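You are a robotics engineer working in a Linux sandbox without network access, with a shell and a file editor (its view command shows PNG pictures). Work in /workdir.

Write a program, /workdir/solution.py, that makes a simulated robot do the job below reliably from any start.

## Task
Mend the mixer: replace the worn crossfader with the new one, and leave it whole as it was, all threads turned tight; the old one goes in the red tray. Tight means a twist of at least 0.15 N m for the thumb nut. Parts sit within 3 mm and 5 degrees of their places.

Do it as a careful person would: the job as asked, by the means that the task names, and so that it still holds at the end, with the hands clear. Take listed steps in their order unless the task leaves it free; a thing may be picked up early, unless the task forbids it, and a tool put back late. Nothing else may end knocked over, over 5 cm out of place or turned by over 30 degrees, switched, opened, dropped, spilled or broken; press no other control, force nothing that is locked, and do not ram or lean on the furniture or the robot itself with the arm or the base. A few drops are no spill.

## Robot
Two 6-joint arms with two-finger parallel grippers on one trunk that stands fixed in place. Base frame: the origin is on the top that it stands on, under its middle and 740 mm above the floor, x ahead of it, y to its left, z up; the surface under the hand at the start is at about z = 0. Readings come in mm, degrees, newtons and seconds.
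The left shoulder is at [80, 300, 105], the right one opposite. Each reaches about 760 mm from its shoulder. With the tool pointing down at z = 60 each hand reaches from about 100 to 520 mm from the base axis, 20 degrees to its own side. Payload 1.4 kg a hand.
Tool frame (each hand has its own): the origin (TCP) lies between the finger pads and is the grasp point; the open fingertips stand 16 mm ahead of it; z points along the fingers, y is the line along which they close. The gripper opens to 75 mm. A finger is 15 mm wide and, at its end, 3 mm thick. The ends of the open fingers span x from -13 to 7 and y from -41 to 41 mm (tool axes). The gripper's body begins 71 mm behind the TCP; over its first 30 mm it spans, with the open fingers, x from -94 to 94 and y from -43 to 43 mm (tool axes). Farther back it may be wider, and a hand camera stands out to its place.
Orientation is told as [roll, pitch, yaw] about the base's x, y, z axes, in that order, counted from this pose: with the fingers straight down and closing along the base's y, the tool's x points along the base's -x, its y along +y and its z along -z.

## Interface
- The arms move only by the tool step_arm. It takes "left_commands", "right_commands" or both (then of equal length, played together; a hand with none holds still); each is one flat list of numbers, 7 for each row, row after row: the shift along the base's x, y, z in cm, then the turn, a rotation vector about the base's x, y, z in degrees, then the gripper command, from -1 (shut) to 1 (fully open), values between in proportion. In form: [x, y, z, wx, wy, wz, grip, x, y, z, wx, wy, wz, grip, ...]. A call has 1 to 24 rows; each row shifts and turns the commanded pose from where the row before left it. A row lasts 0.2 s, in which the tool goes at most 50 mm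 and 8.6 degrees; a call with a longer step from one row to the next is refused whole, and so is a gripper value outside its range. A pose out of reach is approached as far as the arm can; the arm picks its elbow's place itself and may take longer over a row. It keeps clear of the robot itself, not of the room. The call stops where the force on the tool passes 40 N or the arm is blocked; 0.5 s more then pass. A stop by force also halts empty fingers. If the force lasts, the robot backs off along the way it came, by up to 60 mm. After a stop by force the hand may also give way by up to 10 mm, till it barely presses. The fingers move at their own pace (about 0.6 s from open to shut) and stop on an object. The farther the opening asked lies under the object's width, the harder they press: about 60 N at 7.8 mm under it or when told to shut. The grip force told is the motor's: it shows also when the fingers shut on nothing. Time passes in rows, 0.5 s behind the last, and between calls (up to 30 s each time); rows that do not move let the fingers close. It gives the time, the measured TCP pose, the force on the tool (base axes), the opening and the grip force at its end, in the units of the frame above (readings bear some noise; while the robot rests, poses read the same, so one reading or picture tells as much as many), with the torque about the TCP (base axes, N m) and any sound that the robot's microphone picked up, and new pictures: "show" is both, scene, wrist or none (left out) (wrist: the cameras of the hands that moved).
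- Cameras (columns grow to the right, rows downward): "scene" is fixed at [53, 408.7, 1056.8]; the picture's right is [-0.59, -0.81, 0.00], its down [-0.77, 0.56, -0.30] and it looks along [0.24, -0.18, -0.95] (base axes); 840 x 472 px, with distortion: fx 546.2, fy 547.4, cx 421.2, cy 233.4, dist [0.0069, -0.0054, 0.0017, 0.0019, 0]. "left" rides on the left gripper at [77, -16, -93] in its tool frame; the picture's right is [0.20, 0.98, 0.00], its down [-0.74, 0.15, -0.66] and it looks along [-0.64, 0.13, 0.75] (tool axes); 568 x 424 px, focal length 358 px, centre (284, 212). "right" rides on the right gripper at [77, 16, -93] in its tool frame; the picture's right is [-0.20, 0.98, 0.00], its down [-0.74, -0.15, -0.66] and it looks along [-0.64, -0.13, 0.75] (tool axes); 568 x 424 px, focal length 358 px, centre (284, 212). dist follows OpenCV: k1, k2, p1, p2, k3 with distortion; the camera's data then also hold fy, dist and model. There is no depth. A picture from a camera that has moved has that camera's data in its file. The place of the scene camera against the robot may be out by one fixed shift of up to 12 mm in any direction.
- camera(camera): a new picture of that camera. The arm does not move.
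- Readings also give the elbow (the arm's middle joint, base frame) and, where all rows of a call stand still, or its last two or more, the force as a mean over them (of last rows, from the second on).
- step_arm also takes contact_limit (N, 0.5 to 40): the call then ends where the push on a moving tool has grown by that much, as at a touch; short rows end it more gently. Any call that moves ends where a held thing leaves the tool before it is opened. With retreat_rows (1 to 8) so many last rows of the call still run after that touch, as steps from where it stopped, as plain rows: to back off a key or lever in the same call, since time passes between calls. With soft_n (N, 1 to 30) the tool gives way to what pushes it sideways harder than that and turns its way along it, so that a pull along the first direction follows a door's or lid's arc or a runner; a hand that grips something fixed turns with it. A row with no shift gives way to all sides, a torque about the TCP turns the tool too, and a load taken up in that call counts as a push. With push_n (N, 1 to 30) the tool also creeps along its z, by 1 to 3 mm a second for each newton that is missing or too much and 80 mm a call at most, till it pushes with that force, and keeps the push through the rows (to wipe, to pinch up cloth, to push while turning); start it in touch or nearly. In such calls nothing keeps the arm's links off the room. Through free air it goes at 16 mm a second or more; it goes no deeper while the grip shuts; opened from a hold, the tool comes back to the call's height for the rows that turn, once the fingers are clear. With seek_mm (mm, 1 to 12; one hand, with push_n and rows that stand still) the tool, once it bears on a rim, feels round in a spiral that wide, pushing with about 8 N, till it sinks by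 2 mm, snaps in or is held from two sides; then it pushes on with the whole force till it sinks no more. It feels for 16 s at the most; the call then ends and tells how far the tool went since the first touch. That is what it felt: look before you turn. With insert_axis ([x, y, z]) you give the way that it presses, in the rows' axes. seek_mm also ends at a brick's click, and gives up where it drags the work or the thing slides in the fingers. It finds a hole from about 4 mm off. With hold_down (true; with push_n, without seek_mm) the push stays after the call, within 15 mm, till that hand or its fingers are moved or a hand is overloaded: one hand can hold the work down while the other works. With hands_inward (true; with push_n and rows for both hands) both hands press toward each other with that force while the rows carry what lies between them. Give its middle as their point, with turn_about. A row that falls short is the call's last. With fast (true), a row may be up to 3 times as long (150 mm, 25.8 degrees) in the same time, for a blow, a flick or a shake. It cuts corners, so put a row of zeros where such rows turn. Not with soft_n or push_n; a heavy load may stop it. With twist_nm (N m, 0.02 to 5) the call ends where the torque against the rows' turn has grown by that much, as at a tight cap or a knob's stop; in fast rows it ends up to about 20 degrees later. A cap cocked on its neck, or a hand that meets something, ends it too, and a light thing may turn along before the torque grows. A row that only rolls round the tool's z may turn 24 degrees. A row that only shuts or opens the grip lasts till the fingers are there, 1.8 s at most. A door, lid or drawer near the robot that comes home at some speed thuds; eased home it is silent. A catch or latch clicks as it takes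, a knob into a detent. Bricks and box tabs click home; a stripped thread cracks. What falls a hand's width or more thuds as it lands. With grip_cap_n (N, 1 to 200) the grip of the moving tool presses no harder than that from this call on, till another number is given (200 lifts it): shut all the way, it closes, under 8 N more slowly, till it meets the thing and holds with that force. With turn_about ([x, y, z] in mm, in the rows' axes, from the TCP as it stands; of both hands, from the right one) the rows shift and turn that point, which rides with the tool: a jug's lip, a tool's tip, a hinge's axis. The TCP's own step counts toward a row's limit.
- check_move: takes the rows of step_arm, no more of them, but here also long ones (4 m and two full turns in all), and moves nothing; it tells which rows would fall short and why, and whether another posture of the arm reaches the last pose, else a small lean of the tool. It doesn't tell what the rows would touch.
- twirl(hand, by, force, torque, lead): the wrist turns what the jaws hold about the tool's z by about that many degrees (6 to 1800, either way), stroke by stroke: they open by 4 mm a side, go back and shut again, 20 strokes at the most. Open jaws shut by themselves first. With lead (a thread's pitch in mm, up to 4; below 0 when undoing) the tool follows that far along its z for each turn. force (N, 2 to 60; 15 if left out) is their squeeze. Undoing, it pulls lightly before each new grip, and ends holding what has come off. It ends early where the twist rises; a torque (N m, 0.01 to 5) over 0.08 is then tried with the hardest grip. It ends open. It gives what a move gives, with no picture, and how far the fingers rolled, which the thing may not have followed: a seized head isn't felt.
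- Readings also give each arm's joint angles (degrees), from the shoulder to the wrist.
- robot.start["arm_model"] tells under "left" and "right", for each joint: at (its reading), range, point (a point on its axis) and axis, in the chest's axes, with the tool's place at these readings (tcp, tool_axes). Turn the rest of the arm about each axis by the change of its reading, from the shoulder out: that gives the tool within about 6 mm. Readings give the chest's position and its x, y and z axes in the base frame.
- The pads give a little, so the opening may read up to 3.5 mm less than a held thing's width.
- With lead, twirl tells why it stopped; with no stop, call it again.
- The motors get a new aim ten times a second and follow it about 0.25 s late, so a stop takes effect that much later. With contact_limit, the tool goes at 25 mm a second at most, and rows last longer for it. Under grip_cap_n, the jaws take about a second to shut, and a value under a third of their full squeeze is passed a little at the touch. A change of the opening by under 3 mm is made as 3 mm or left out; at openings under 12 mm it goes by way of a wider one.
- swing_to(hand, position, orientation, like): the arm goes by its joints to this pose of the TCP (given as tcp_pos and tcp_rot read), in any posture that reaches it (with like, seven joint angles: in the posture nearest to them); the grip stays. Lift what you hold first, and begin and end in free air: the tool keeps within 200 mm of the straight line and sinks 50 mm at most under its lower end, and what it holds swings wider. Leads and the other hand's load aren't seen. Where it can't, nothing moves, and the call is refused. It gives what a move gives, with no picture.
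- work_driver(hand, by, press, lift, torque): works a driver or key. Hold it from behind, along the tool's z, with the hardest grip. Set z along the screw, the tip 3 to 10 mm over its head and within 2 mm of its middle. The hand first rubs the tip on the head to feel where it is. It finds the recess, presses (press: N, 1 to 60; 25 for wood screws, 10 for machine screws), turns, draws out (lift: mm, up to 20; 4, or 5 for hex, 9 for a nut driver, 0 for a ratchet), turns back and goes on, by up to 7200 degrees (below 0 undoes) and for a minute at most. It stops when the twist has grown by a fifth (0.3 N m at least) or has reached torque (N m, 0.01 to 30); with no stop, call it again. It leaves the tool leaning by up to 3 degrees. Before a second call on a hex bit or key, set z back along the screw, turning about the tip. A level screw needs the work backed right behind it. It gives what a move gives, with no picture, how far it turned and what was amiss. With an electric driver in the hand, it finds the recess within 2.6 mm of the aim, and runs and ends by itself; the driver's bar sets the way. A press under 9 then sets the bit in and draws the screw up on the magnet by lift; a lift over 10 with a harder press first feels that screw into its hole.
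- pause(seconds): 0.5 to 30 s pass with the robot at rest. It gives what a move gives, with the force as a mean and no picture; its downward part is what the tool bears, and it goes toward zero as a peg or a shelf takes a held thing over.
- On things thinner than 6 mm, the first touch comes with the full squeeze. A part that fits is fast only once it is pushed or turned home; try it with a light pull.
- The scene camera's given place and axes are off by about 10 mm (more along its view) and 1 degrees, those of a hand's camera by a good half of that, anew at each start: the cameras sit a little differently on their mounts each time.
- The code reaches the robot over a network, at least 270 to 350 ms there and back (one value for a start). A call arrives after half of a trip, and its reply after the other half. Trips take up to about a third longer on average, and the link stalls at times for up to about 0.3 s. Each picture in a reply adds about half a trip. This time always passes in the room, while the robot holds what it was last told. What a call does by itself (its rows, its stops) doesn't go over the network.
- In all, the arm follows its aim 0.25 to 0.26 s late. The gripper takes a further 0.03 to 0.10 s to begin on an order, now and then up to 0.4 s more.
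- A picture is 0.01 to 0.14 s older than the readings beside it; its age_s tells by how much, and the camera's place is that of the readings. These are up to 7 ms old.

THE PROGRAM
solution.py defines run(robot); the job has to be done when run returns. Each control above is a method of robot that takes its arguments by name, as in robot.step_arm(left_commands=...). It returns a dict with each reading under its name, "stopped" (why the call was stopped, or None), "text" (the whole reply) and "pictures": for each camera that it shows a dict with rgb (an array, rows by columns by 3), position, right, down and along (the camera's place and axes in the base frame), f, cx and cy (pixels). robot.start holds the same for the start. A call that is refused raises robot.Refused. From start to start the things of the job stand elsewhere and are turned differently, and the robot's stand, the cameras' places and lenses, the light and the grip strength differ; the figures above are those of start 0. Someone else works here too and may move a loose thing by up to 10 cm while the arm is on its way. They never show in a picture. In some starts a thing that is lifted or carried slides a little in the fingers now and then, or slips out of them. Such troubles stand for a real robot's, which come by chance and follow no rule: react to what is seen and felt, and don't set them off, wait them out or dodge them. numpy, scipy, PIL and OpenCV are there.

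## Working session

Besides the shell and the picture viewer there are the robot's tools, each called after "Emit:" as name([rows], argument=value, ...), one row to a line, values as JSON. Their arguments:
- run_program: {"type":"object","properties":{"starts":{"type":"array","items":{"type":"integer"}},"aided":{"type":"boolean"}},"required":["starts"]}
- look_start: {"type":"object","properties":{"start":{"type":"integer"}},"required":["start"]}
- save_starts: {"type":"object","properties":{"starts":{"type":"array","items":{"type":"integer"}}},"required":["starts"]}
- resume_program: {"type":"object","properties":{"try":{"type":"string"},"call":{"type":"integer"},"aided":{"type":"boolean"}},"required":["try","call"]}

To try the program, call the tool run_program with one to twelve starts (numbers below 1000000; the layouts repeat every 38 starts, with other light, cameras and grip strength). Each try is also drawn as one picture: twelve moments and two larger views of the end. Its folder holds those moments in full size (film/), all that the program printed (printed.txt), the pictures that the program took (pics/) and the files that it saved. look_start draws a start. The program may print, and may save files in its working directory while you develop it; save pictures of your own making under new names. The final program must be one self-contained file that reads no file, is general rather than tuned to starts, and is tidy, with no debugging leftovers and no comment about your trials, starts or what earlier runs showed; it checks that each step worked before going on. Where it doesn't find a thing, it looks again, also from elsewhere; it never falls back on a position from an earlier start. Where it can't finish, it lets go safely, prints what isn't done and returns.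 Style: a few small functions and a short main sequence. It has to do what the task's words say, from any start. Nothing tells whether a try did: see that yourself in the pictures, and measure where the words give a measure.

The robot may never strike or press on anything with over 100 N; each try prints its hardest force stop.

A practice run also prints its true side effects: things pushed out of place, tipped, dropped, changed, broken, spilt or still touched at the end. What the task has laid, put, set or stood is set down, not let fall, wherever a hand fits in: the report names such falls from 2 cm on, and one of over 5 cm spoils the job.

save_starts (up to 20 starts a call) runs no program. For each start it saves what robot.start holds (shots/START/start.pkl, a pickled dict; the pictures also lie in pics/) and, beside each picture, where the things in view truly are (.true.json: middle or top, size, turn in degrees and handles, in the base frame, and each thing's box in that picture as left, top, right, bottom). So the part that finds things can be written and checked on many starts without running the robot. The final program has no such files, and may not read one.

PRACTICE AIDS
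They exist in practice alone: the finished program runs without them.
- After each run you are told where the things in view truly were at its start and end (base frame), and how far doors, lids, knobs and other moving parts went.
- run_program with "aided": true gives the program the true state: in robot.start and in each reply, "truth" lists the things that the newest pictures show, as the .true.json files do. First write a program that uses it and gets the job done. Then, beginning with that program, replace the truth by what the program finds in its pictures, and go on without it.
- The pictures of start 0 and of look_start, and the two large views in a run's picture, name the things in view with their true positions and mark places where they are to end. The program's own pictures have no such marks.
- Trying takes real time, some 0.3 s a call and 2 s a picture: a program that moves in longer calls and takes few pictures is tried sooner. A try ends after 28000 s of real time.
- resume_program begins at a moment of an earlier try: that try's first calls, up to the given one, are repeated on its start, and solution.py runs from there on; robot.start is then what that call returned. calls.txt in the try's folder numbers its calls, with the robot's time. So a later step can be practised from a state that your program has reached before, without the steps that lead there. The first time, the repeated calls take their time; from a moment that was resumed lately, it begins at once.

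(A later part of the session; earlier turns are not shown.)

```bash
cd /workdir && cat src/55_bench.py src/60_hand.py
```

```text
# ---------------------------------------------------------------- room on the bench

class Site(namedtuple("Site", "places bonus host")):
    """Places to choose from, in the frame of the thing that hosts them, if any."""

    @property
    def frame(self):
        return self.host.place if self.host else UPRIGHT

    def thinned(self, most):
        if len(self.places) <= most:
            return self
        kept = np.random.default_rng(0).permutation(len(self.places))[:most]
        return Site(self.places[kept], self.bonus[kept], self.host)


def robot_parts(arm, other):
    """What one arm has to keep clear of: the camera's mast, its own foot and the other arm at rest."""
    mast = [Thing("mast", size, place=pose(-40, -5)) for size in ((100, 100, 70), (50, 50, 800))]
    return mast + [Thing("foot", (80, 80, 135), place=arm.base), Thing("arm", (260, 120, 600), place=other.base @ pose(70))]


class Bench:
    """Where the mat is free, and how far points are from what is known or may be in the way."""
    CORNER, CELL, COUNT = np.array([-600, -900]), 5, 360

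    def __init__(self, views, things, fixtures):
        self.things, self.fixtures = things, fixtures
        known = [(thing.shape, thing.place) for thing in things]
        across, along = np.meshgrid(*[np.arange(self.COUNT) * self.CELL] * 2)
        self.cells = np.dstack([across + self.CORNER[0], along + self.CORNER[1], 0 * across])
        tally = np.zeros(across.shape)
        for view in views:
            ahead = apply(inv(view.camera), self.cells)[..., 2] > 0
            weight = 1 / (1 + (norm(self.cells[..., :2] - view.camera[:2, 3], axis=-1) / 250) ** 4) if view.hand else 0.04
            tally += ahead * weight * view.overhead(view.votes(MAT, known), pose(*self.CORNER), self.CELL, self.COUNT)
        under_part = np.min([thing.distance(self.cells) for thing in things if thing.seat is not None], 0) < 45
        mat = (cv2.medianBlur((tally > 0.05).astype(np.uint8), 3) > 0) | under_part
        beside = self.room(self.cells[..., None, :])
        self.mat, self.open = self.depth(mat), self.depth(mat | (beside < 50) | ((beside < 150) & (tally > -0.05)))

    def depth(self, region):
        """How far each cell lies inside a region; below 0 outside it."""
        inside, outside = (cv2.distanceTransform(part.astype(np.uint8), cv2.DIST_L2, 5) for part in (region, ~region))
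        return (inside - outside) * self.CELL

    def least(self, chart, points):
        cells = np.clip((points[..., :2] - self.CORNER) / self.CELL + 0.5, 0, self.COUNT - 1).astype(int)
        return chart[cells[..., 1], cells[..., 0]].min(-1)

    def room(self, points, skipped=()):
        return np.min([thing.distance(points).min(-1) for thing in self.things + self.fixtures if thing not in skipped], 0)

    def comfort(self, points, skipped=()):
        """Up to 25 for sets of points well clear of everything; below 0 where they may touch."""
        room = np.minimum(self.room(points, skipped) - 5, 25)
        return np.minimum(room, 5) + np.clip(room - 5, 0, 20) * 0.5 * (1 + np.clip(self.least(self.open, points) / 30, -1, 1))

    def under(self, thing):
        """The known thing that a thing lies or leans on, or None."""
        points = (thing.middle + 0.8 * (apply(thing.place, thing.points) - thing.middle)) * (1, 1, 0)
        hosts = [other for other in self.things if other is not thing and not other.small and other.size[1] >= thing.size[1]]
        return next((other for other in hosts if other.distance(points + (0, 0, other.middle[2])).min() < -2), None)

    def spots(self, thing, rest, base, near, skipped):
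        """The places on the mat around an arm's base at which a thing would lie well, best near a point."""
        cells = self.cells[::4, ::4][self.mat[::4, ::4] > thing.size.min() / 2 + 12]
        cells = cells[norm(cells - base[:3, 3], axis=1) < 480 + thing.size.max() / 3]
        places = np.tile([pose(yaw=yaw) @ rest for yaw in range(0, 360, 15)], (len(cells), 1, 1, 1))
        places[..., :3, 3] += cells[:, None]
        places = places.reshape(-1, 4, 4)
        points = apply(places, thing.points)
        margin = np.minimum(self.least(self.mat, points), self.room(points, [thing, skipped]) - 10)
        offsets = (places[:, :2, 3] - base[:2, 3]) @ (1, 1j)
        swings = np.abs(np.angle(offsets / ((near[:2] - base[:2, 3]) @ (1, 1j)), deg=True))
        handy = np.interp(np.abs(offsets), (100, 200, 380, 480), (0, 10, 10, 2)) - np.interp(swings, (50, 180), (0, 25))
        bonus = np.interp(margin, (0, 10, 35), (-30, 10, 35)) + handy - 0.03 * norm(places[:, :2, 3] - near[:2], axis=1)
        return Site(places[margin > 0], bonus[margin > 0], None)


# ---------------------------------------------------------------- taking and setting down

PLAY, HOVER = 18, 60
CLOSE, NEAR, ROUGH = ((3, 3, 1, 1.5), 8), ((5, 4, 2, 4), 20), ((15, 10, 3, 4), 44)


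def hand_points(gap):
    """Points on the outside of the hand and wrist, in the tool's frame; the first four are its tips."""
    fingers_side = np.linspace([(x, gap / 2 + 3, 16) for x in (-6.5, 6.8)], [(x, gap / 2 + 25, -66) for x in (-78, 6.8)], 5)
    body = [(side * x, y, -71) for side in (-1, 1) for x, y in ((94, 14), (94, 43), (63, 43), (32, 43))]
    wrist = [(100, 35, -115), (-85, 35, -170), (0, 35, -170), (-44, 35, -250)]
    side = np.r_[fingers_side.reshape(-1, 3), body, wrist]
    return np.stack([side, side * (1, -1, 1)], 1).reshape(-1, 3)


class Hand:
    """Plans grips and routes for one arm, measures things with its camera and knows what it holds."""

    def __init__(self, arm, bench, mixer):
        self.arm, self.bench, self.mixer = arm, bench, mixer
        self.held = self.grip = self.as_taken = self.in_hand = self.helper = None
        self.barred, self.shunned = [], []

    def place_of(self, thing):
        if thing is self.held:
            return self.arm.tool @ self.in_hand
        return self.mixer.place @ pose(z=thing.raised) @ thing.seat if thing in self.mixer.parts else thing.place

    def seats(self, thing):
        return Site(np.array([thing.seat @ pose(yaw=turn) for turn in thing.turns]), 0, self.mixer)

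    def spots(self, thing, rest=UPRIGHT, skipped=None):
        """The places on the mat for a thing; those in the room that the face plate will need count less."""
        plate = self.mixer.plate
        site = self.bench.spots(thing, rest, self.arm.base, apply(self.mixer.place, (0, -75, 0)), skipped)
        kept = thing is not plate and plate in self.mixer.parts and self.best(plate, self.spots(plate, skipped=thing))
        if kept:
            site.bonus[:] -= np.interp(outside(apply(site.places, thing.points), kept[1], plate.size).min(-1), (25, 50), (40, 0))
        return site

    def site_of(self, thing):
        if thing in self.mixer.parts:
            return Site(thing.seat[None], 0, self.mixer)
        host = self.bench.under(thing)
        place = inv(host.place) @ thing.place if host else thing.place if thing.askew else thing.levelled
        return Site(place[None], 0, host)

    def tools(self, thing, site, grip):
        """The hand's poses for a grip at a site's places; for a nut on its stud, all through a stroke."""
        turns = np.linspace(0, -grip.stroke, 4) if site.host is self.mixer and grip.stroke else [0]
        places = site.host.levelled @ site.places if site.host else site.places
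        return np.array([places @ pose(yaw=turn) @ grip.pose for turn in turns])

    def rate(self, thing, site, grip):
        """How well the hand can hold a thing with this grip at a site's places; -inf where it can't."""
        tools = self.tools(thing, site, grip)
        slack = [self.arm.slack(pose(z=lift) @ tools) for lift in (0, 20, 45, 75)]
        reach = np.min([*slack[0], *slack[1], slack[2][0] + 4 if site.host else slack[1][0]], 0) - 2
        usable = (reach > 0) & (tools[0, :, 2, 2] < -0.66)
        for barred in self.barred:
            usable &= norm(apply(tools[[0, -1]], np.eye(3) * 100) - apply(barred, np.eye(3) * 100), axis=-1).max((0, 2)) > 15
        points = apply(tools[:, usable], hand_points(grip.width + PLAY))
        comfort = np.minimum(self.bench.comfort(points, [thing, site.host]), 2 * self.bench.room(points[..., 16:, :], [thing]) - 8)
        comfort[points[..., 4:, 2].min(-1) < 6] = -1
        crowding = np.interp(self.bench.room(points, self.bench.things), (0, 70), (25, 0))
        if not site.host:
            crowding += np.interp(self.bench.least(self.bench.open, points), (-20, 50), (25, 0))
        scores = np.full(len(usable), -np.inf)
        scores[usable] = np.where(comfort > 0, comfort - crowding, -np.inf).min(0)
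        scores += np.interp(reach, (0, 5, 25), (0, 15, 18)) + np.clip(slack[2][0], -6, 0) + np.clip(slack[3][0], -3, 3) + site.bonus - 0.25 * grip.lean
        scores -= 8 * sum(norm(tools[0, :, :2, 3] - point, axis=-1) < 70 for point in self.shunned)
        if site.host is self.mixer:
            scores -= 0.06 * norm(apply(tools, [(-130, 0, 0)])[..., 0, :2] - self.mixer.place[:2, 3], axis=-1).mean(0)
        return scores

    def ease(self, thing, grip):
        """How well the hand can take a thing from where it is."""
        return self.rate(thing, self.site_of(thing), grip)[0] - grip.cost

    def before(self, thing, site, later):
        """A site whose places also count by how well the thing can go on from them to a later one."""
        site, later = site.thinned(3000), later.thinned(1500)
        bonus = np.full(len(site.places), -np.inf)
        for grip in thing.grips_at(site.places[0]) if len(bonus) else ():
            onward = self.rate(thing, later, grip).max(initial=-np.inf) if grip.lean < 40 and grip.cost < 25 else -np.inf
            if onward > -np.inf:
                bonus = np.maximum(bonus, onward + self.rate(thing, site, grip))
        return Site(site.places[bonus > -np.inf], bonus[bonus > -np.inf], None)

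    def best(self, thing, site):
        """The grip and the place of a site that suit each other best, or None."""
        if thing is self.held:
            ways = [(0, self.grip)]
        else:
            ways = [(self.ease(thing, grip), grip) for grip in thing.grips_at(self.place_of(thing))]
        best, limit = (-np.inf, None), 46 + np.max(site.bonus, initial=-99)
        for score, grip in sorted(ways, key=lambda way: -way[0]):
            if score + limit - 0.25 * grip.lean > best[0] + 1 and len(site.places):
                scores = score + self.rate(thing, site, grip)
                best = max(best, (scores.max(), (grip, site.places[scores.argmax()])), key=lambda option: option[0])
        return best[1]

    def gets_to(self, thing, site, grip):
        """Asks the robot whether its body is in the way of a grip, and bars the grip there if so."""
        tools = self.tools(thing, site, grip)[:, 0]
        if self.route(self.above(tools[0], HOVER), tools):
            return True
        self.barred.append(tools[[0, -1], None])
        return False

    def choose(self, thing, site):
        """The best grip and place that the arm gets to, or None."""
        for _ in range(50):
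            choice = self.best(thing, site)
            if choice is None:
                return None
            grip, goal = choice[0], Site(choice[1][None], 0, site.host)
            if (thing is self.held or self.gets_to(thing, self.site_of(thing), grip)) and self.gets_to(thing, goal, grip):
                return choice
        return None

    def plan(self, thing, site):
        choice = self.choose(thing, site)
        if choice is None:
            raise Trouble(f"there is no way to move the {thing.name}")
        return choice

    def above(self, tool, height):
        """The pose that far over another, or as far over it as the arm reaches."""
        options = [pose(z=lift) @ tool for lift in np.arange(height, 0, -5)]
        return next((option for option in options if self.arm.slack(option) > 2), tool)

    def climb(self, tool, points, height):
        """Two poses that lift the points over a height: straight up, then by the shoulder."""
        top = high = self.above(tool, height - apply(tool, points)[:, 2].min())
        for lift in range(2, 30, 2):
            if apply(high, points)[:, 2].min() < height - 2:
                high = self.arm.tool_at(self.arm.posture(top) - (0, lift, 0, 0, 0, 0))
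        return [top, high]

    def route(self, goal, onward=()):
        """The best way to a pose, over everything on the bench, that the robot's body allows; or None."""
        arm, routes = self.arm, []
        load = apply(self.in_hand, self.held.points) if self.held else np.zeros((1, 3))
        points = np.r_[hand_points(arm.opening), load]
        for height in (108, 145):
            first, last = self.climb(arm.tool, points, height), self.climb(goal, points, height)[::-1]
            swings = arm.posture([arm.tool, goal])[:, 0]
            for radius in (None, 230, 175, 120):
                stops = first + [arm.lookout(swing, radius) for swing in swings if radius] + last
                path = np.array([stops[0]] + [step for a, b in zip(stops, stops[1:]) for step in arm.swept(a, b)])
                off_arm = norm(apply(inv(arm.base) @ path, load)[..., :2], axis=-1).min(-1) - 60
                comfort = np.minimum(self.bench.comfort(apply(path, points)), off_arm)
                routes.append((comfort.min() + comfort.mean() - 0.1 * len(path), [*path, goal]))
        ranked = sorted(routes, key=lambda route: -route[0])
        return next((path for _, path in ranked if arm.reaches(path, onward)), None)

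    def travel(self, goal):
        """Goes to a pose, and ends with a picture; where the arm falls short, it plans anew from there."""
        for tries_left in (2, 1, 0):
            path = self.route(goal)
            if path is None:
                raise Trouble("the robot's body is in the way")
            try:
                return self.arm.follow(path, look=True, settle=True)
            except Trouble:
                if self.arm.hitch is not FELL_SHORT or not tries_left:
                    raise
                self.arm.free_joints()

    @property
    def resting(self):
        return not self.held and norm(self.arm.tool - self.arm.lookout(0)) < 15

    def rest(self):
        if not self.resting:
            self.travel(self.arm.lookout(0))

    def surroundings(self, skipped):
        """The shapes and places of the things that may hide a thing."""
        host = skipped in self.bench.things and not skipped.lost and self.bench.under(skipped)
        things = [thing for thing in [*self.bench.things, self.held] if thing not in (None, skipped, host)]
        return [(thing.shape, self.place_of(thing)) for thing in things]

    def track(self, thing, scope=CLOSE, least=0.2):
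        """Measures a loose thing, or the mixer around a part's seat, close to where it was; a small thing keeps its level."""
        subject, centre = (thing, UPRIGHT) if thing in self.bench.things else (self.mixer, thing.seat)
        doubt = np.multiply(scope[0], (1, 0.03 if subject.small else 1, 1, 1))
        place, score = measure(self.arm.view(), subject, subject.place, doubt, self.surroundings(subject), scope[1], centre)
        if score > least:
            subject.place = place
        return score > least

    def may_lie(self, thing, place):
        """Whether a thing can be at a place. A small part is not mistaken for another one, or for a rib or a knob."""
        points, others = apply(place, thing.points), [other for other in self.bench.things if other is not thing]
        moved = np.inf if thing.lost else norm((place - thing.place)[:2, 3])
        if thing.small:
            x, y, z = apply(inv(self.mixer.place), points.mean(0))
            twins = [other for other in others + self.mixer.parts if other.small]
            if any(norm((place - self.place_of(twin))[:2, 3]) < min(moved, 38) for twin in twins):
                return False
            if abs(x) < 110 and abs(y) < 150:
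                return abs(x) < 72 and y < 0 and 35 < z < 90
        on_mat = points[:, 2].min() < 30 and self.bench.least(self.bench.mat, points[:, None]).max() > 0
        return moved < 25 + thing.size.max() or on_mat or any(other.distance(points).min() < 10 for other in others)

    def locate(self, thing, from_here=True):
        """Finds a loose thing again, from here or else from elsewhere."""
        old = thing.place
        for count, view in enumerate(self.views_of(old[:3, 3], from_here)):
            thing.lost |= count > 2 and thing.seat is not None
            place = find([view], thing, self.surroundings(thing), partial(self.may_lie, thing))
            if place is not None:
                turns = thing.turns if abs(place[2, 2]) > 0.9 else [0]
                thing.place = min((place @ pose(yaw=turn) for turn in turns), key=lambda new: norm(new[:3, :3] - old[:3, :3]))
                return
        raise Trouble(f"the {thing.name} is not to be seen")

    def views_of(self, point, from_here):
        """Views from here, from around a point, and then from all round the arm's foot."""
        if from_here:
            yield self.arm.view()
        self.arm.opening = self.arm.opening if self.held else 75
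        swing, radius = self.arm.bearing(point)
        around = [(np.degrees(aside / radius), radius - nearer) for nearer, aside in ((110, 0), (170, 60), (170, -60), (50, 70), (50, -70))]
        for turn, reach in around + [(side * turn, reach) for side in (1, -1) for turn in (30, 65, 100) for reach in (120, 270)]:
            lookout = self.arm.lookout(swing + turn, np.clip(reach, 120, 290))
            clear = self.bench.least(self.bench.open, apply(lookout, hand_points(75))) > 0
            path = (clear or reach <= 120 or (turn, reach) in around) and self.route(lookout)
            if path:
                self.arm.follow(path, look=True, settle=True)
                yield self.arm.view()

    def inspect(self):
        """Measures how the held thing sits in the fingers, whose shadow hides what is printed on it."""
        view, shape = self.arm.view(), (self.held.body or self.held.shape).at(self.as_taken)
        others = view.hand + self.surroundings(self.held)
        for search, least in ((0, 0.4), (30, 0.5)):
            place, quality = fit(view, shape, self.arm.tool, self.held.slip, others, search, 100)
            if quality > least:
                self.in_hand = inv(self.arm.tool) @ place @ self.as_taken
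                return

    def confirm(self, thing):
        """Measures a loose thing or a part's seat anew; tells whether it is about where it was."""
        subject = thing if thing in self.bench.things else self.mixer
        old, tool = subject.place, self.arm.tool
        if subject is not self.mixer or not self.track(thing, ROUGH, 0.35):
            self.locate(subject)
        change = step_between(old, subject.place)
        return norm(change[:2]) < 20 and norm(change[3:]) < 15 and norm(self.arm.tool - tool) < 2

    def hover(self, thing, tool, height=HOVER):
        """Brings the hand over a pose on a thing; tells whether the thing is about where it was."""
        self.travel(self.above(self.place_of(thing) @ tool, height))
        return self.confirm(thing)

    def approach(self, thing, site):
        """Brings the open hand over a thing that is to go to a site; gives the grip for it."""
        for _ in range(4):
            self.grip = self.plan(thing, site)[0]
            self.arm.opening = self.grip.width + PLAY
            if self.hover(thing, self.grip.pose):
                return self.grip
        raise Trouble(f"the {thing.name} is never where it was")

    def feel_level(self, thing, grip):
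        """Touches the mat on both sides of a small thing, to learn how far from the camera it was seen."""
        sight = apply(thing.place, (0, 0, 10)) - (self.arm.tool @ self.arm.mount)[:3, 3]
        self.arm.follow([pose(z=18) @ thing.place @ grip], settle=True, pace=12)
        if not self.push(-5, 70, lambda lag: lag > 8):
            raise Trouble(f"there is nothing under the {thing.name}")
        level = apply(self.arm.tool, hand_points(self.arm.opening)[:4])[:, 2].min()
        thing.place, thing.lost = pose(*sight * (level - thing.level) / sight[2]) @ thing.place, False
        self.arm.relax(-6)

    def close_in(self, thing, grip, height=25):
        """Brings the open fingers around a thing, from a height, till they get no closer."""
        misses = [np.inf]
        for back in (height, 0, 0, 0, 0):
            self.arm.follow([self.place_of(thing) @ grip @ pose(z=-back)], look=True, settle=True, pace=12)
            if not self.track(thing, NEAR if back else CLOSE):
                raise Trouble(f"the {thing.name} is not where it was")
            miss = step_between(self.arm.tool, self.place_of(thing) @ grip)
            misses.append(norm(miss[:3]))
            if (misses[-1] < 1.3 and norm(miss[3:]) < 2) or (len(misses) > 3 and misses[-1] > 0.8 * misses[-2]):
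                break
        if misses[-1] > 4:
            raise Trouble(f"the fingers do not get around the {thing.name}")

    def shut(self, thing, grip):
        """Shuts the fingers, which square the thing up and centre it between them."""
        offset = to_twist(inv(self.arm.tool) @ self.place_of(thing) @ grip.pose)
        self.grip, self.as_taken = grip, to_pose(offset * (1, 0, 1, 0, 1, 0)) @ inv(grip.pose)
        self.arm.set_opening(0, grip_cap_n=200)
        if not self.grips_it():
            raise Trouble(f"the fingers missed the {thing.name}")

    def grips_it(self):
        return self.arm.opening == 0 and abs(self.arm.read("finger_gap") - self.grip.width) < 2.5

    def hold(self, thing):
        (self.mixer.parts if thing in self.mixer.parts else self.bench.things).remove(thing)
        self.held, self.in_hand, thing.lost = thing, self.as_taken, False

    def pick_up(self, thing, site):
        grip = self.approach(thing, site)
        if thing.small:
            self.feel_level(thing, grip.pose)
        self.close_in(thing, grip.pose, 8 if thing.small else 25)
        self.shut(thing, grip)
        self.hold(thing)
        self.arm.follow([self.above(self.arm.tool, 45 + thing.sag)], pace=10)

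    def push(self, step, most, done):
        """Moves the aim up or down in steps, with the hand kept straight, till done(lag); tells if so."""
        arm, start = self.arm, self.arm.tool
        for aim in np.arange(step, np.sign(step) * (most + 1), step):
            ran = arm.play([np.r_[0, 0, step, np.clip(0.8 * step_between(arm.tool, start)[3:], -1, 1)]])
            if done(0 if arm.hitch is FELL_SHORT else abs(aim - (arm.tool[2, 3] - start[2, 3]))):
                return True
            if not ran:
                raise Trouble(arm.hitch)
        return False

    def let_go(self, seated=False):
        """Opens the fingers, rises and takes a picture."""
        if self.held:
            self.held.place = self.place_of(self.held)
            (self.mixer.parts if seated else self.bench.things).append(self.held)
            self.held = None
        if self.arm.opening == 0:
            self.arm.set_opening(max(self.grip.width, self.arm.read("finger_gap")) + PLAY)
        self.arm.follow([self.above(self.arm.tool, 50)], look=True, pace=12)

    def carry(self, site):
        """Brings the held thing over the best of a site's places, and gives that place."""
        for _ in range(4):
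            place, old = self.plan(self.held, site)[1], site.frame
            self.travel(self.above(old @ place @ inv(self.in_hand), 50))
            self.inspect()
            if not site.host or self.held is self.mixer.plate or self.confirm(self.held if site.host is self.mixer else site.host):
                return place
        raise Trouble(f"the {site.host.name} is never where it was")

    def lower(self):
        """Lets the held thing down till something bears it, lets go, and looks how it lies."""
        thing = self.held
        if not self.push(-5, 160, lambda lag: lag > 8 + thing.sag):
            raise Trouble(f"there is nothing under the {thing.name}")
        self.arm.relax(3 + thing.sag)
        self.let_go()
        thing.place = pose(z=thing.level) @ thing.levelled
        self.locate(thing)

    def set_down(self, site):
        place = self.carry(site)
        self.arm.follow([self.above(site.frame @ place @ inv(self.in_hand), 18 + self.held.sag)], settle=True, pace=12)
        self.lower()

    def put_aside(self):
        """Sets the held thing down on the mat, or right here if the arm gets to no free place."""
        self.held.place = self.place_of(self.held)
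        site = self.spots(self.held, self.held.rest)
        if self.choose(self.held, site):
            return self.set_down(site)
        self.lower()

    def distrust(self, thing):
        """Makes the last grip dearer, and those that close along the same line, and the place of the hand."""
        self.shunned.append(self.arm.tool[:2, 3])
        for grip in [*thing.grips, *thing.side_grips] if self.grip else ():
            grip.cost += 3 * (grip is self.grip) + 3 * (abs(grip.pose[:3, 1] @ self.grip.pose[:3, 1]) > 0.9)

    def recover(self, thing):
        """Gets clear after a step went wrong; puts down what the fingers hold, or else looks for it from elsewhere."""
        self.arm.relax()
        self.arm.free_joints()
        if self.held and self.grips_it():
            self.arm.follow([self.above(self.arm.tool, 30)], pace=8)
            return self.put_aside()
        thing.lost |= thing is self.held
        self.let_go()
        if thing in self.bench.things:
            self.locate(thing, from_here=False)
```

```bash
cd /workdir && cat src/70_job.py src/80_main.py
```

```text
# ---------------------------------------------------------------- the steps of the job

THREAD, PITCH = 6.2, 1


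def face_handily(hand, thing, tipped):
    """Of the like poses of a thing that is upside down, takes the one from which it is tipped best."""
    site, turns = hand.site_of(thing), np.array([pose(yaw=turn) for turn in thing.turns])
    site = site._replace(places=site.places @ turns)
    ways = [grip for grip in thing.side_grips if (tipped @ grip.pose)[2, 2] < -0.66]
    thing.place = thing.place @ turns[np.max([hand.rate(thing, site, grip) for grip in ways], 0).argmax()]


def ways_to_stand(hand, thing):
    """Pairs of a hand and a site: to roll a part one face on toward upright, or else to lay it handier for that."""
    goal = hand.spots(thing, rolled(thing.size, 0 if stands(thing.place) else thing.short))
    goal, rest = goal if thing.small else hand.before(thing, goal, hand.seats(thing)), rolled(thing.size, 90)
    if thing.place[2, 2] < -0.9:
        lying, tipped = hand.before(thing, hand.spots(thing, rest), goal), rolled(thing.size, 90 + thing.short)
        goal, rest = lying._replace(places=lying.places @ inv(rest) @ tipped), rolled(thing.size, 180)
        face_handily(hand, thing, tipped)
    yield hand, goal
    handy = hand.before(thing, hand.spots(thing, rest), goal)
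    yield from ((hand, handy), (hand.helper, goal), (hand.helper, handy))
    yield hand.helper, hand.helper.spots(thing, thing.rest)


def way_to_stand(hand, thing, eager):
    """The first way that gives an easy grip; an eager hand takes any grip."""
    best, enough = (-np.inf, None), -np.inf if eager else 12
    for rank, (worker, site) in enumerate(ways_to_stand(hand, thing)):
        if worker.best(thing, site):
            worker.helper.rest()
            choice = worker.choose(thing, site)
            score = min(worker.ease(thing, choice[0]), 15) - 3 * rank if choice else -np.inf
            best = max(best, (score, (worker, site)), key=lambda way: way[0])
        if best[0] > enough - 3 * rank:
            break
    if best[1] is None:
        raise Trouble(f"there is no way to move the {thing.name}")
    return best[1]


def stand_up(hand, part):
    """Sees to it that a loose part stands on the mat, where the hand can take it to its seat."""
    for move in range(6):
        if stands(part.place) and not (part.askew or hand.bench.under(part)) and hand.choose(part, hand.seats(part)):
            return hand.helper.rest()
        worker, site = way_to_stand(hand, part, eager=move > 0)
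        worker.helper.rest()
        worker.pick_up(part, site)
        worker.set_down(site)
    raise Trouble(f"the {part.name} does not stand")


def pull_out(hand, part, site):
    """Pulls a cap or the crossfader out of its seat and sets it down."""
    grip = hand.approach(part, site)
    hand.close_in(part, grip.pose)
    hand.shut(part, grip)
    start = hand.arm.tool[2, 3]
    if not (hand.push(8, 88, lambda lag: hand.arm.tool[2, 3] > start + 12) and hand.grips_it()):
        raise Trouble(f"the {part.name} does not come off")
    hand.hold(part)
    hand.set_down(site)


def pull_off(hand, part):
    if part in hand.mixer.parts:
        pull_out(hand, part, hand.spots(part))
    stand_up(hand, part)


def stroke(start, end, lead=0):
    """The steps of the screw motion from one pose to another, with a rise along the thread added."""
    share = expm(logm(end @ inv(start)).real / 18)
    path = [pose(z=lead * k / 18) @ np.linalg.matrix_power(share, k) @ start for k in range(19)]
    return steps_along(path)


def stroke_ends(hand, nut, grip):
    """Finds the aims for the clockwise and the other end of a stroke, and leaves the hand at the first."""
    far = pose(yaw=-grip.stroke) @ grip.pose
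    hand.close_in(nut, grip.pose)
    near, hand.as_taken = hand.arm.aim, inv(grip.pose)
    if not any(hand.hover(nut, far, 30) for _ in range(3)):
        raise Trouble("the mixer is never where it was")
    hand.close_in(nut, far, 15)
    return hand.arm.aim, near


def unscrew(hand, nut):
    arm, site = hand.arm, hand.spots(nut)
    if nut in hand.mixer.parts:
        grip = hand.approach(nut, site)
        start, end = stroke_ends(hand, nut, grip)
        for count in range(1, 14 * 360 // grip.stroke):
            arm.opening, lead = 0, min(PITCH * grip.stroke / 360, THREAD - nut.raised)
            arm.run([STILL] + stroke(start, end, lead), grip_cap_n=200)
            nut.raised += lead
            if not hand.grips_it():
                raise Trouble(f"the fingers lost the {nut.name}")
            if nut.raised > THREAD - 0.01 and count % 2:
                if arm.rise(14) > 8:
                    break
                arm.rise(-14)
            arm.opening = grip.width + PLAY
            arm.run([STILL] + stroke(end, start))
        else:
            raise Trouble(f"the {nut.name} does not come off")
        hand.hold(nut)
        hand.set_down(site)
    stand_up(hand, nut)


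def lift_off(hand, plate):
    site = hand.spots(plate)
    if plate in hand.mixer.parts:
        hand.pick_up(plate, site)
        hand.set_down(site)
    stand_up(hand, plate)


def align(hand, seat, heights):
    """Holds a part right over a seat."""
    part = hand.held
    for height in heights:
        hand.arm.follow([hand.mixer.place @ seat @ pose(z=height) @ inv(hand.in_hand)], look=True, settle=True, pace=12)
        hand.track(part, least=0.45 if part is hand.mixer.plate else 0.2)
        hand.inspect()
        miss = apply(inv(hand.mixer.place @ seat) @ hand.place_of(part), part.points) - part.points - (0, 0, part.entry)
        if np.abs(miss[:, :2]).max() < 0.6 and np.abs(miss[:, 2]).max() < 2:
            return


def sinks(hand, seat, depth):
    """Lets the held part down, circling where it would first catch; tells whether it went in."""
    arm, part = hand.arm, hand.held
    spiral = [pose(yaw=45 * k) @ pose(3.5 * np.sin(np.pi * k / 20)) @ pose(yaw=-45 * k) for k in range(21)]
    arm.rise(-8, pace=2)
    arm.run(steps_along(spiral))
    arm.rise(4 - depth - part.sag, pace=3)
    left = apply(inv(hand.mixer.place @ seat) @ hand.place_of(part), part.points)[:, 2] - part.points[:, 2]
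    if left.mean() < part.entry - depth + 5 and np.ptp(left) < 10:
        return True
    arm.rise(4 + depth + part.sag)
    return False


def lower_into_seat(hand, part, depth):
    """Takes a part and lets it down onto its seat, trying a little aside where it catches."""
    site = hand.seats(part)
    hand.pick_up(part, site)
    seat = hand.carry(site)
    align(hand, seat, [part.entry + 15])
    ahead = heading(inv(hand.mixer.place @ seat) @ hand.arm.tool)
    for aside, turn in [(0, 0)] + [(2.2, turn) for turn in (0, 180, 60, 240, 120, 300)]:
        align(hand, seat @ pose(*apply(pose(yaw=ahead + turn), (aside, 0, 0))), [part.entry] * 4)
        if sinks(hand, seat, depth):
            return
    raise Trouble(f"the {part.name} does not go onto its seat")


def press_on(hand, part):
    """Presses a part home, after a new grip has let it settle straight on its seat."""
    arm = hand.arm
    stand_up(hand, part)
    arm.sounds = ""
    lower_into_seat(hand, part, part.entry - 1)
    for most in (45, 80):
        arm.relax(3)
        arm.set_opening(hand.grip.width + 8)
        arm.set_opening(0)
        if hand.push(-5, most, lambda lag: "snap" in arm.sounds):
            arm.relax()
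            return hand.let_go(seated=True)
    raise Trouble(f"the {part.name} does not click home")


def lay_on(hand, plate):
    """The plate hides its seat, so the empty hand measures the seat first, from where it will hold the plate."""
    stand_up(hand, plate)
    grip = hand.plan(plate, hand.seats(plate))[0]
    hand.arm.opening, grip.cost = grip.width + PLAY, grip.cost - 6
    if not any(hand.hover(hand.mixer, plate.seat @ grip.pose) for _ in range(3)):
        raise Trouble("the mixer is never where it was")
    for _ in range(2):
        hand.arm.follow([hand.mixer.place @ plate.seat @ pose(z=plate.entry) @ grip.pose], look=True, settle=True, pace=12)
        hand.track(hand.mixer, NEAR)
    lower_into_seat(hand, plate, plate.entry)
    hand.let_go(seated=True)


def tighten(hand, idle):
    """Turns the gripped nut on in small steps; tells whether the twist rose well over 0.15 N m."""
    arm, credit = hand.arm, 0
    centre = (arm.tool @ inv(hand.grip.pose))[:3, 3]
    for _ in range(12):
        step = step_between(arm.tool, pose(*centre, yaw=-3) @ pose(*-centre) @ arm.tool)
        arm.run([step, STILL, STILL])
        credit += max(arm.read("torque")[2] - idle - 0.15, 0)
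        if credit > 0.25:
            arm.run([-step])
            return True
    return False


def run_down(hand, nut, grip, idle):
    """Turns a nut on with a light grip till it meets resistance; idle gathers the twists read before that."""
    arm, (end, start) = hand.arm, stroke_ends(hand, nut, grip)
    while nut.raised > -3:
        arm.run([STILL] + stroke(end, start))
        arm.opening, lead, before = 0, np.clip(nut.raised, 0, PITCH * grip.stroke / 360), arm.tool
        ran = arm.play([STILL] + stroke(start, end, -lead) + [STILL] * 2, grip_cap_n=25, twist_nm=0.2)
        nut.raised += PITCH * heading(arm.tool @ inv(before)) / 360
        if arm.read("finger_gap") < grip.width - 6:
            hand.hold(nut)
            raise Trouble(f"the {nut.name} is not on its stud")
        if not ran or arm.read("torque")[2] > np.median(idle) + 0.15:
            return True
        idle.append(arm.read("torque")[2])
        arm.opening = grip.width + PLAY
    return False


def screw_on(hand, nut):
    """Sets a nut on its stud and turns it tight; one that binds early or never does is taken off again."""
    if nut not in hand.mixer.parts:
        stand_up(hand, nut)
        lower_into_seat(hand, nut, nut.entry - THREAD)
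        nut.raised = THREAD
        hand.let_go(seated=True)
    idle = [0.05]
    for _ in range(4):
        grip = hand.approach(nut, hand.seats(nut))
        if not run_down(hand, nut, grip, idle):
            break
        hand.shut(nut, grip)
        tight = tighten(hand, np.median(idle))
        hand.let_go()
        if tight and nut.raised < 2:
            nut.raised = 0
            return
        if tight:
            break
    nut.raised = np.clip(nut.raised, 0, THREAD)
    unscrew(hand, nut)
    raise Trouble(f"the {nut.name} does not get tight")


# ---------------------------------------------------------------- the job

def discover(robot, arms, views, thing):
    """Finds a thing in the views so far, or else in more of them."""
    for swings in ((), (60, 20, 0), (100, -20, 0)):
        if swings:
            views += [view for arm in arms for view in arm.scan(swings)] + [scene_view(robot)]
        thing.place = find(views, thing)
        if thing.place is not None:
            return thing
    raise Trouble(f"the {thing.name} is not to be seen")


def scene_view(robot):
    return View(robot.camera(camera="scene")["pictures"]["scene"])


def survey(robot):
    """Looks round with all cameras; gives the hand that is to work, the tray and the new crossfader."""
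    arms, views = [Arm(robot, "left"), Arm(robot, "right")], [View(robot.start["pictures"]["scene"])]
    for arm in arms:
        own = [arm.view(), *arm.scan((0, 80, 40))]
        arm.calibrate(own)
        views += own
    views.append(scene_view(robot))
    mixer = discover(robot, arms, views, Mixer())
    plate = apply(mixer.place, (0, -90, 0))
    arm, idle = sorted(arms, key=lambda arm: arm.bearing(plate)[1])
    views += idle.scan([0]) + arm.scan((120, 155, -114, -76, -38))
    views.append(scene_view(robot))
    tray = discover(robot, arms, views, red_tray())
    fader = discover(robot, arms, views, crossfader("new crossfader", BLUE, BLUE))
    things = [mixer, tray, fader]
    hand, helper = (Hand(a, Bench(views, things, robot_parts(a, b)), mixer) for a, b in ((arm, idle), (idle, arm)))
    hand.helper, helper.helper = helper, hand
    swing, radius = arm.bearing(plate)
    hand.travel(arm.lookout(swing, np.clip(radius - 90, 120, 290)))
    hand.locate(mixer)
    return hand, tray, fader


def in_tray(part, tray):
    corners = apply(part.place, part.points) * (1, 1, 0) + (0, 0, tray.middle[2])
    return not (part.lost or part.askew) and tray.distance(corners).max() < 0


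def scrap(hand, fader, tray):
    """Pulls the worn crossfader out and sets it down along the middle of the tray."""
    places = np.array([pose(x, 0, 4, yaw=yaw) for x in (-15, 0, 15) for yaw in range(0, 360, 15)])
    bonus = 10 * np.abs(places[:, 0, 0]) - 0.3 * np.abs(places[:, 0, 3])
    if fader in hand.mixer.parts:
        pull_out(hand, fader, Site(places, bonus, tray))
    elif not in_tray(fader, tray):
        site = Site(places @ fader.rest, bonus, tray)
        hand.pick_up(fader, site)
        hand.set_down(site)
    if not in_tray(fader, tray):
        raise Trouble(f"the {fader.name} is not in the tray")


def steps_of_job(mixer, tray, new_fader):
    return [(stand_up, new_fader),
            *((pull_off, part) for part in mixer.caps),
            *((unscrew, part) for part in mixer.nuts),
            (lift_off, mixer.plate),
            (scrap, mixer.fader, tray),
            (press_on, new_fader),
            (lay_on, mixer.plate),
            *((screw_on, part) for part in mixer.nuts),
            *((press_on, part) for part in mixer.caps)]


def describe(step, part, *_):
    return f"{step.__name__.replace('_', ' ')} the {part.name}"


def works(action, *arguments):
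    """Runs an action, and tells what went wrong if it did not work."""
    try:
        action(*arguments)
    except Trouble as trouble:
        print(f"Trouble: {trouble}.")
        return False
    return True


def attempt(hand, step, part, *more):
    """Tries a step a few times, with the hands freed after each try that fails."""
    for _ in range(6):
        if works(step, hand, part, *more):
            return True
        worker = hand if hand.helper.resting else hand.helper
        worker.distrust(part)
        if not any(works(worker.recover, part) for _ in range(3)):
            return False
    return False


def run(robot):
    try:
        hand, tray, new_fader = survey(robot)
    except Trouble as trouble:
        return print(f"Nothing is done: {trouble}.")
    steps = steps_of_job(hand.mixer, tray, new_fader)
    while steps and attempt(hand, *steps[0]):
        steps.pop(0)
    works(hand.rest)
    works(hand.helper.rest)
    print(f"Not done: {', '.join(describe(*step) for step in steps)}." if steps else "The mixer is mended.")
```

```bash
cd /workdir && cat dev/rec.py dev/drop.py dev/fviews.py dev/refind.py tmp/q3.py && ls runs | tail -30
```

```text
# ---- practice recorder (not part of the final program)
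import pickle as _pickle, json as _json, os as _os, time as _time, traceback as _tb
np.set_printoptions(suppress=True, linewidth=200, precision=1)
_LOG = open('log.txt', 'w'); _S = dict(call=0, pic=0, truth={}, views=[], t=0)
def L(*a):
    print(f"[{_S['call']}|{_S['t']:.0f}]", *a, file=_LOG); _LOG.flush()
class _Proxy:
    def __init__(s, r): s._r = r; s.start = r.start; s.Refused = r.Refused
    def __getattr__(s, n):
        f = getattr(s._r, n)
        def g(**k):
            _S['call'] += 1
            if _S['t'] > _S.get('cap', 1e9): raise RuntimeError('practice time cap')
            try: r = f(**k)
            except s._r.Refused as e: L('REFUSED', n, e); raise
            _S['t'] = r.get('time', _S['t'])
            for t in r.get('truth') or []: _S['truth'][t['name']] = t
            _S['now'] = r.get('truth') or _S.get('now')
            if n == 'step_arm':
                side = 'left' if 'left_commands' in k else 'right'; rows = np.reshape(k[side + '_commands'], (-1, 7))
                o = {a: b for a, b in k.items() if 'commands' not in a and a != 'show'}
                L('   .', side[0], len(rows), 'd', rows[:, :3].sum(0) * 10, rows[:, 3:6].sum(0), '->', np.array(r[side + '_tcp_pos']), np.array(r[side + '_tcp_rot']),
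                  'gap', r[side + '_finger_gap'], 'F', np.array(r[side + '_ft_force']), 'Tz', r[side + '_torque'][2], o or '', 'PIC' if r['pictures'] else '', ('HEARD ' + str(r['heard'])) if r.get('heard') else '', ('STOP ' + str(r['stopped'])) if r['stopped'] else '', [(a, b) for a, b in r.items() if 'reach' in a] or '')
                if 'seek_mm' in k: L('   text', [l for l in r['text'].split('\n') if not l.startswith(('left_', 'right_', 'chest', 'time'))])
            if n == 'check_move' and 'every' not in r['text']: L('   check', r['text'][:150])
            return r
        return g
def _wrap(cls, name, fmt):
    f = getattr(cls, name)
    def g(s, *a, **k):
        r = f(s, *a, **k)
        try: L(name, fmt(s, r, *a, **k))
        except Exception as e: L(name, 'logfail', repr(e))
        return r
    setattr(cls, name, g)
_fit0 = fit
def fit(view, shape, guess, spread, others=(), search=0, faint=30):
    r = _fit0(view, shape, guess, spread, others, search, faint); _S['fit'] = (view, shape, guess, r, others, spread, search); return r
def _snap(tag):
    view, shape, guess, (place, q), others, spread, search = _S['fit']
    _os.makedirs('fits', exist_ok=True)
    _pickle.dump(dict(rgb=cv2.imencode('.png', view.rgb.astype(np.uint8))[1], lens=view.lens, centre=view.centre, camera=view.camera, shape=(shape.faces, shape.lines), guess=guess, place=place, q=q, spread=spread, search=search,
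                      others=[((o.faces, o.lines), p) for o, p in others], truth=_S.get('now')), open(f"fits/{_S['call']:04d}_{tag}.pkl", 'wb'))
    return f"q={q:.2f} moved {step_between(guess, place)}"
_measure0 = measure
def measure(view, thing, guess, doubt, others, search, centre=UPRIGHT):
    r = _S['score'] = _measure0(view, thing, guess, doubt, others, search, centre)
    _S['fit'] = (view, (thing.closeup or thing.shape).at(inv(centre)), guess @ centre, (r[0] @ centre, r[1]), view.hand + others, doubt, search); return r
_wrap(Hand, 'track', lambda s, r, thing, *a, **k: f"{thing.name} {r} {_snap('track')} miss {step_between(s.arm.tool, s.place_of(thing))[:3]}")
_wrap(Hand, 'inspect', lambda s, r: f"{s.held.name} {_snap('inspect')}")
_wrap(Hand, 'feel_level', lambda s, r, thing, g: f"{thing.name} level {thing.level:.1f}")
_wrap(Hand, 'locate', lambda s, r, thing, *a, **k: f"{thing.name} at {thing.place[:3, 3]} up {thing.place[2, :3]} hd {heading(thing.place):.0f} truth {[(t['centre'], t['yaw']) for t in _S.get('now') or [] if 'centre' in t and norm(np.array(t['centre'][:2]) - thing.place[:2, 3]) < 40]}")
_wrap(Hand, 'plan', lambda s, r, thing, site: f"{thing.name} w{r[0].width} lean{r[0].lean} to {(site.frame @ r[1])[:3, 3]} roll {s.arm.posture(s.place_of(thing) @ r[0].pose)[5]:.0f}->{s.arm.posture(site.frame @ r[1] @ r[0].pose)[5]:.0f}")
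_sinks0 = sinks
def sinks(hand, seat, depth):
    _S['left'] = None; rise = hand.arm.rise
    def rec(h, pace=6):
        if h > 0: _S['left'] = (inv(hand.mixer.place @ seat) @ hand.place_of(hand.held))[:3, 3]
        return rise(h, pace)
    hand.arm.rise = rec
    try: r = _sinks0(hand, seat, depth)
    finally: del hand.arm.rise
    L('SINKS', hand.held.name, r, (inv(hand.mixer.place @ seat) @ hand.place_of(hand.held))[:3, 3] if r else _S['left'], 'entry-depth', hand.held.entry - depth); return r
_find0 = find
def find(views, thing, others=(), possible=lambda place: True):
    h = getattr(getattr(possible, 'func', None), '__self__', None); taken = [h.place_of(o)[:3, 3] for o in h.bench.things + h.mixer.parts if o is not thing and o.small and thing.small] if h else []
    r = _find0(views, thing, others, possible); _os.makedirs('finds', exist_ok=True); sh = lambda l: [((o.faces, o.lines), p) for o, p in l]
    _pickle.dump(dict(views=[dict(rgb=cv2.imencode('.png', v.rgb.astype(np.uint8))[1], lens=v.lens, centre=v.centre, camera=v.camera, hand=sh(v.hand)) for v in views], name=thing.name, parts=[p.name for p in getattr(thing, 'parts', [])],
        others=sh(others), old=thing.place, lost=thing.lost, taken=taken, result=r, truth=list(_S['truth'].values())), open(f"finds/{_S['call']:04d}_{thing.name.replace(' ', '-')}.pkl", 'wb'))
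    L('find', thing.name, 'LOST' if thing.lost else '', len(views), None if r is None else (r[:3, 3], round(heading(r)), round(r[2, 2], 2)))
    return r
def _parts(mixer, tray, fader): return [mixer, tray, fader, mixer.fader, mixer.plate, *mixer.nuts, *mixer.caps]
def _dump(hand, tray, fader, k):
    helper = hand.helper; al = _parts(hand.mixer, tray, fader)
    _pickle.dump(dict(step=k, call=_S['call'], side=hand.arm.side, hands=[dict(mount=h.arm.mount, opening=h.arm.opening, mat=h.bench.mat.astype(np.float16), open=h.bench.open.astype(np.float16)) for h in (hand, helper)],
                      places=[t.place for t in al], raised=[t.raised for t in al], lost=[t.lost for t in al], loose=[al.index(t) for t in hand.bench.things], parts=[al.index(t) for t in hand.mixer.parts]), open(f'ck{k:02d}.pkl', 'wb'))
def _load(robot, c):
    d = _pickle.load(open(f"/workdir/runs/{c['try']}/ck{c['step']:02d}.pkl", 'rb')); _S['call'] = d['call']
    now = robot.start; robot.start = _pickle.load(open('/workdir/shots/0/start.pkl', 'rb'))
    arms = [Arm(robot, s) for s in (d['side'], 'left' if d['side'] == 'right' else 'right')]
    mixer, tray, fader = Mixer(), red_tray(), crossfader("new crossfader", BLUE, BLUE); al = _parts(mixer, tray, fader)
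    for t, p, r in zip(al, d['places'], d['raised']): t.place, t.raised = p, r
    for t, l in zip(al, d.get("lost", [])): t.lost = l
    things = [al[i] for i in d['loose']]; mixer.parts = [al[i] for i in d['parts']]; hands = []
    for a, b, h in zip(arms, arms[::-1], d['hands']):
        a.reply, a.mount, a.opening = now, h['mount'], h['opening']; a.aim = a.tool
        bench = Bench.__new__(Bench); bench.things, bench.fixtures = things, robot_parts(a, b); xx, yy = np.meshgrid(*[np.arange(360) * 5] * 2); bench.cells = np.dstack([xx - 600, yy - 900, 0 * xx]); bench.mat, bench.open = h['mat'].astype(np.float32), h['open'].astype(np.float32)
        hands.append(Hand(a, bench, mixer))
    hands[0].helper, hands[1].helper = hands[::-1]
    return hands[0], tray, fader
_survey0, _steps0, _attempt0, _run0 = survey, steps_of_job, attempt, run
def _cfg(): return _CFG
def survey(robot):
    _S['first'] = 0; _S['last'] = _cfg().get('last', 99); _S['cap'] = robot.start['time'] + _cfg().get('cap', 3000)
    if robot.start['time'] > 0:
        c = min(_cfg()['resume'], key=lambda c: norm(np.array(c['tcp']) - robot.start[c['side'] + '_tcp_pos']))
        _S['which'] = _cfg()['resume'].index(c); _S['first'] = c['step']; r = _load(robot, c)
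    else: r = _survey0(robot)
    _S['state'] = r; L('SURVEY', r[0].arm.side, [(t.name, t.place[:2, 3], round(heading(t.place))) for t in r[0].bench.things])
    return r
def steps_of_job(*a):
    _S['k'] = _S['first']; return _steps0(*a)[_S['first']:_S['last'] + 1]
def attempt(hands, *st):
    k = _S['k']; _S['k'] += 1; _dump(*_S['state'], k); arm = _S['state'][0].arm
    L('STEP', k, st[0].__name__, st[1].name, _json.dumps(dict(side=arm.side, tcp=list(arm.read('tcp_pos'))))); return _attempt0(hands, *st)
_print0 = print
def print(*a, **k):
    if 'file' in k: return _print0(*a, **k)
    if a[0] != _S.get('said'): _print0(f"[{_S['call']}]", str(a[0])[:110])
    _S['said'] = a[0]; L('PRINT', *a)
def run(robot):
    try: _run0(_Proxy(robot))
    except SystemError: pass
    except Exception:
        L('CRASH', _tb.format_exc()); _print0(_tb.format_exc()[-330:])
    L('END cpu', round(_time.process_time()))

_travel0, _survey1 = Hand.travel, survey
def survey(robot):
    rng = np.random.default_rng(int(robot.start['pictures']['scene']['rgb'].sum()) + _cfg().get('seed', 0))
    _S['drops'] = {int(rng.choice(g)): rng.uniform(0.02, 1) for g in ([6, 9], [7, 8], [1, 2, 3, 4, 5], [10, 11, 12, 13, 14])}
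    if 'drops' in _cfg(): _S['drops'] = {int(k): v for k, v in _cfg()['drops'].items()}
    L('DROPS', _S['drops']); return _survey1(robot)
def _travel(self, goal):
    k = _S.get('k', 0) - 1
    if self.held and k in _S['drops']:
        share = _S['drops'].pop(k); path = self.route(goal)
        far = np.cumsum([norm((a - b)[:2, 3]) for a, b in zip([self.arm.tool] + path, path)]); n = min(np.searchsorted(far, share * far[-1]) + 1, len(path) - 1)
        self.arm.follow(path[:n]); self.arm.opening = self.grip.width + 12; self.arm.follow(path[n:n + 2]); self.arm.set_opening(0)
        raise Trouble(f'DROP {self.held.name} {share:.2f}')
    return _travel0(self, goal)
Hand.travel = _travel
"""fviews.py TRY scale cols calls : the pictures of recorded finds with truth marks -> tmp/o.png"""
import sys; sys.path.insert(0,'/workdir/dev')
from refind import *
t,sc,n=sys.argv[1],float(sys.argv[2]),int(sys.argv[3]); ims=[]
for c in sys.argv[4:]:
    tt,c=c.split(':') if ':' in c else (t,c)
    d=load_find(glob.glob(f'/workdir/runs/{tt}/finds/{int(c):04d}*')[0]); v=d['views'][-1]; th=d['thing']
    im=cv2.resize(np.clip(255*(v.rgb/255)**.6,0,255).astype(np.uint8),None,fx=sc,fy=sc,interpolation=cv2.INTER_AREA)
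    if d['result'] is not None:
        r=d['result']
        for w in v.pixels(apply(r,Edges(v.plain,th.closeup or th.shape,r,v.hand,30).points)): cv2.circle(im,tuple((w*sc).round().astype(int).tolist()),0,(255,255,0),-1)
    cv2.putText(im,c,(2,12),0,.5,(255,0,255),1); ims.append(im)
ims+=[ims[0]*0]*(-len(ims)%n)
cv2.imwrite('/workdir/tmp/o.png',np.vstack([np.hstack(ims[i:i+n]) for i in range(0,len(ims),n)])[...,::-1])
import sys; sys.path.insert(0,'/workdir/dev')
from off import *
def load_find(f):
    d=pickle.load(open(f,'rb')); sh=lambda l:[(Shape(*o),p) for o,p in l]
    d['views']=[View(dict(rgb=cv2.imdecode(v['rgb'],1),f=v['lens'][0],fy=v['lens'][1],cx=v['centre'][0]+.5,cy=v['centre'][1]+.5),v['camera'],sh(v['hand'])) for v in d['views']]
    m=Mixer(); al={t.name:t for t in [m,red_tray(),crossfader('new crossfader',BLUE,BLUE),*m.parts]}
    if d['name']=='mixer': m.parts=[al[n] for n in d['parts']]
    d['thing']=al[d['name']]; d['thing'].place=d['old']; d['thing'].lost=d.get('lost',False); d['others']=sh(d['others']); return d
_h0=G['home_in']
def explain(d,top=5):
    out=[]
    def m(view,thing,guess,others):
        p,s=_h0(view,thing,guess,others)
        out.append((s,f"  v{d['views'].index(view)} {guess[:3,3].round()} {heading(guess):.0f} -> {p[:3,3].round()} {heading(p):.0f} up{p[2,2]:.2f} s{s:.2f}")); return p,s
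    G['home_in']=m; r=find(d['views'],d['thing'],d['others'],lambda p: all(norm((p[:3,3]-q)[:2])>25 for q in d.get('taken',()))); G['home_in']=_h0
    d['trials']=out
    if top: print(len(out),'trials\n'+'\n'.join(o[1] for o in sorted(out,key=lambda o:-o[0])[:top]))
    return r
if __name__=='__main__':
    ims=[]
    for a in sys.argv[1:]:
        t,c=a.split(':')
        for f in glob.glob(f'/workdir/runs/{t}/finds/{int(c):04d}*'):
            d=load_find(f); print(f,'old',None if d['old'] is None else (d['old'][:3,3],round(heading(d['old'])))); r=explain(d)
            v=d['views'][-1]; im=np.clip(255*(v.rgb/255)**.7,0,255).astype(np.uint8)
            if r is not None:
                for u in v.pixels(apply(r,Edges(v,d['thing'].closeup or d['thing'].shape,r,v.hand,30).points)): cv2.circle(im,tuple(u.round().astype(int).tolist()),1,(255,255,0),-1)
            ims.append(cv2.resize(np.hstack([im,np.array(TINTS)[v.tints.argmax(0)].astype(np.uint8)]),(852,318),interpolation=cv2.INTER_AREA))
    cv2.imwrite('/workdir/tmp/o.png',np.vstack(ims)[...,::-1])
import sys; sys.path.insert(0,'/workdir/dev')
from refind import *
from offck import ck
from functools import partial
def go(c):
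    h,he,tray,f=ck('033_start5',6)
    d=load_find(glob.glob(f'/workdir/runs/039_start5/finds/{c:04d}*')[0]); th=next(t for t in h.bench.things if t.name==d['name']); th.place,th.lost=d['old'],d['lost']; out=[]
    def m(v,t,g,o):
        p,s=_h(v,t,g,o)
        if s: out.append((round(s*likelihood(v,t,p),2),round(s,2),h.may_lie(t,p),p[:3,3].round().tolist(),round(p[2,2])))
        return p,s
    G['home_in']=m; t0=time.time(); r=find(d['views'],th,d['others'],partial(h.may_lie,th))
    print(c,d['lost'],round(time.time()-t0),None if r is None else (r[:3,3].round(),round(r[2,2])),str(sorted(out)[::-1][:3]).replace('np.float64','').replace('np.',''),flush=True)
_h=G['home_in']
from multiprocessing import Pool
Pool(2).map(go,(278,283,321,346,354,380,385,387,389,392,395,398,402,412,432,540),1)
033_start9
034_start5
035_start5
036_start5
037_start5
038_start55
038_start56
038_start58
038_start61
038_start64
038_start65
038_start66
038_start67
038_start68
038_start71
038_start72
038_start73
039_start5
040_start10
040_start25
040_start32
040_start36
040_start37
040_start56
040_start58
040_start61
040_start64
040_start67
040_start7
040_start8
```

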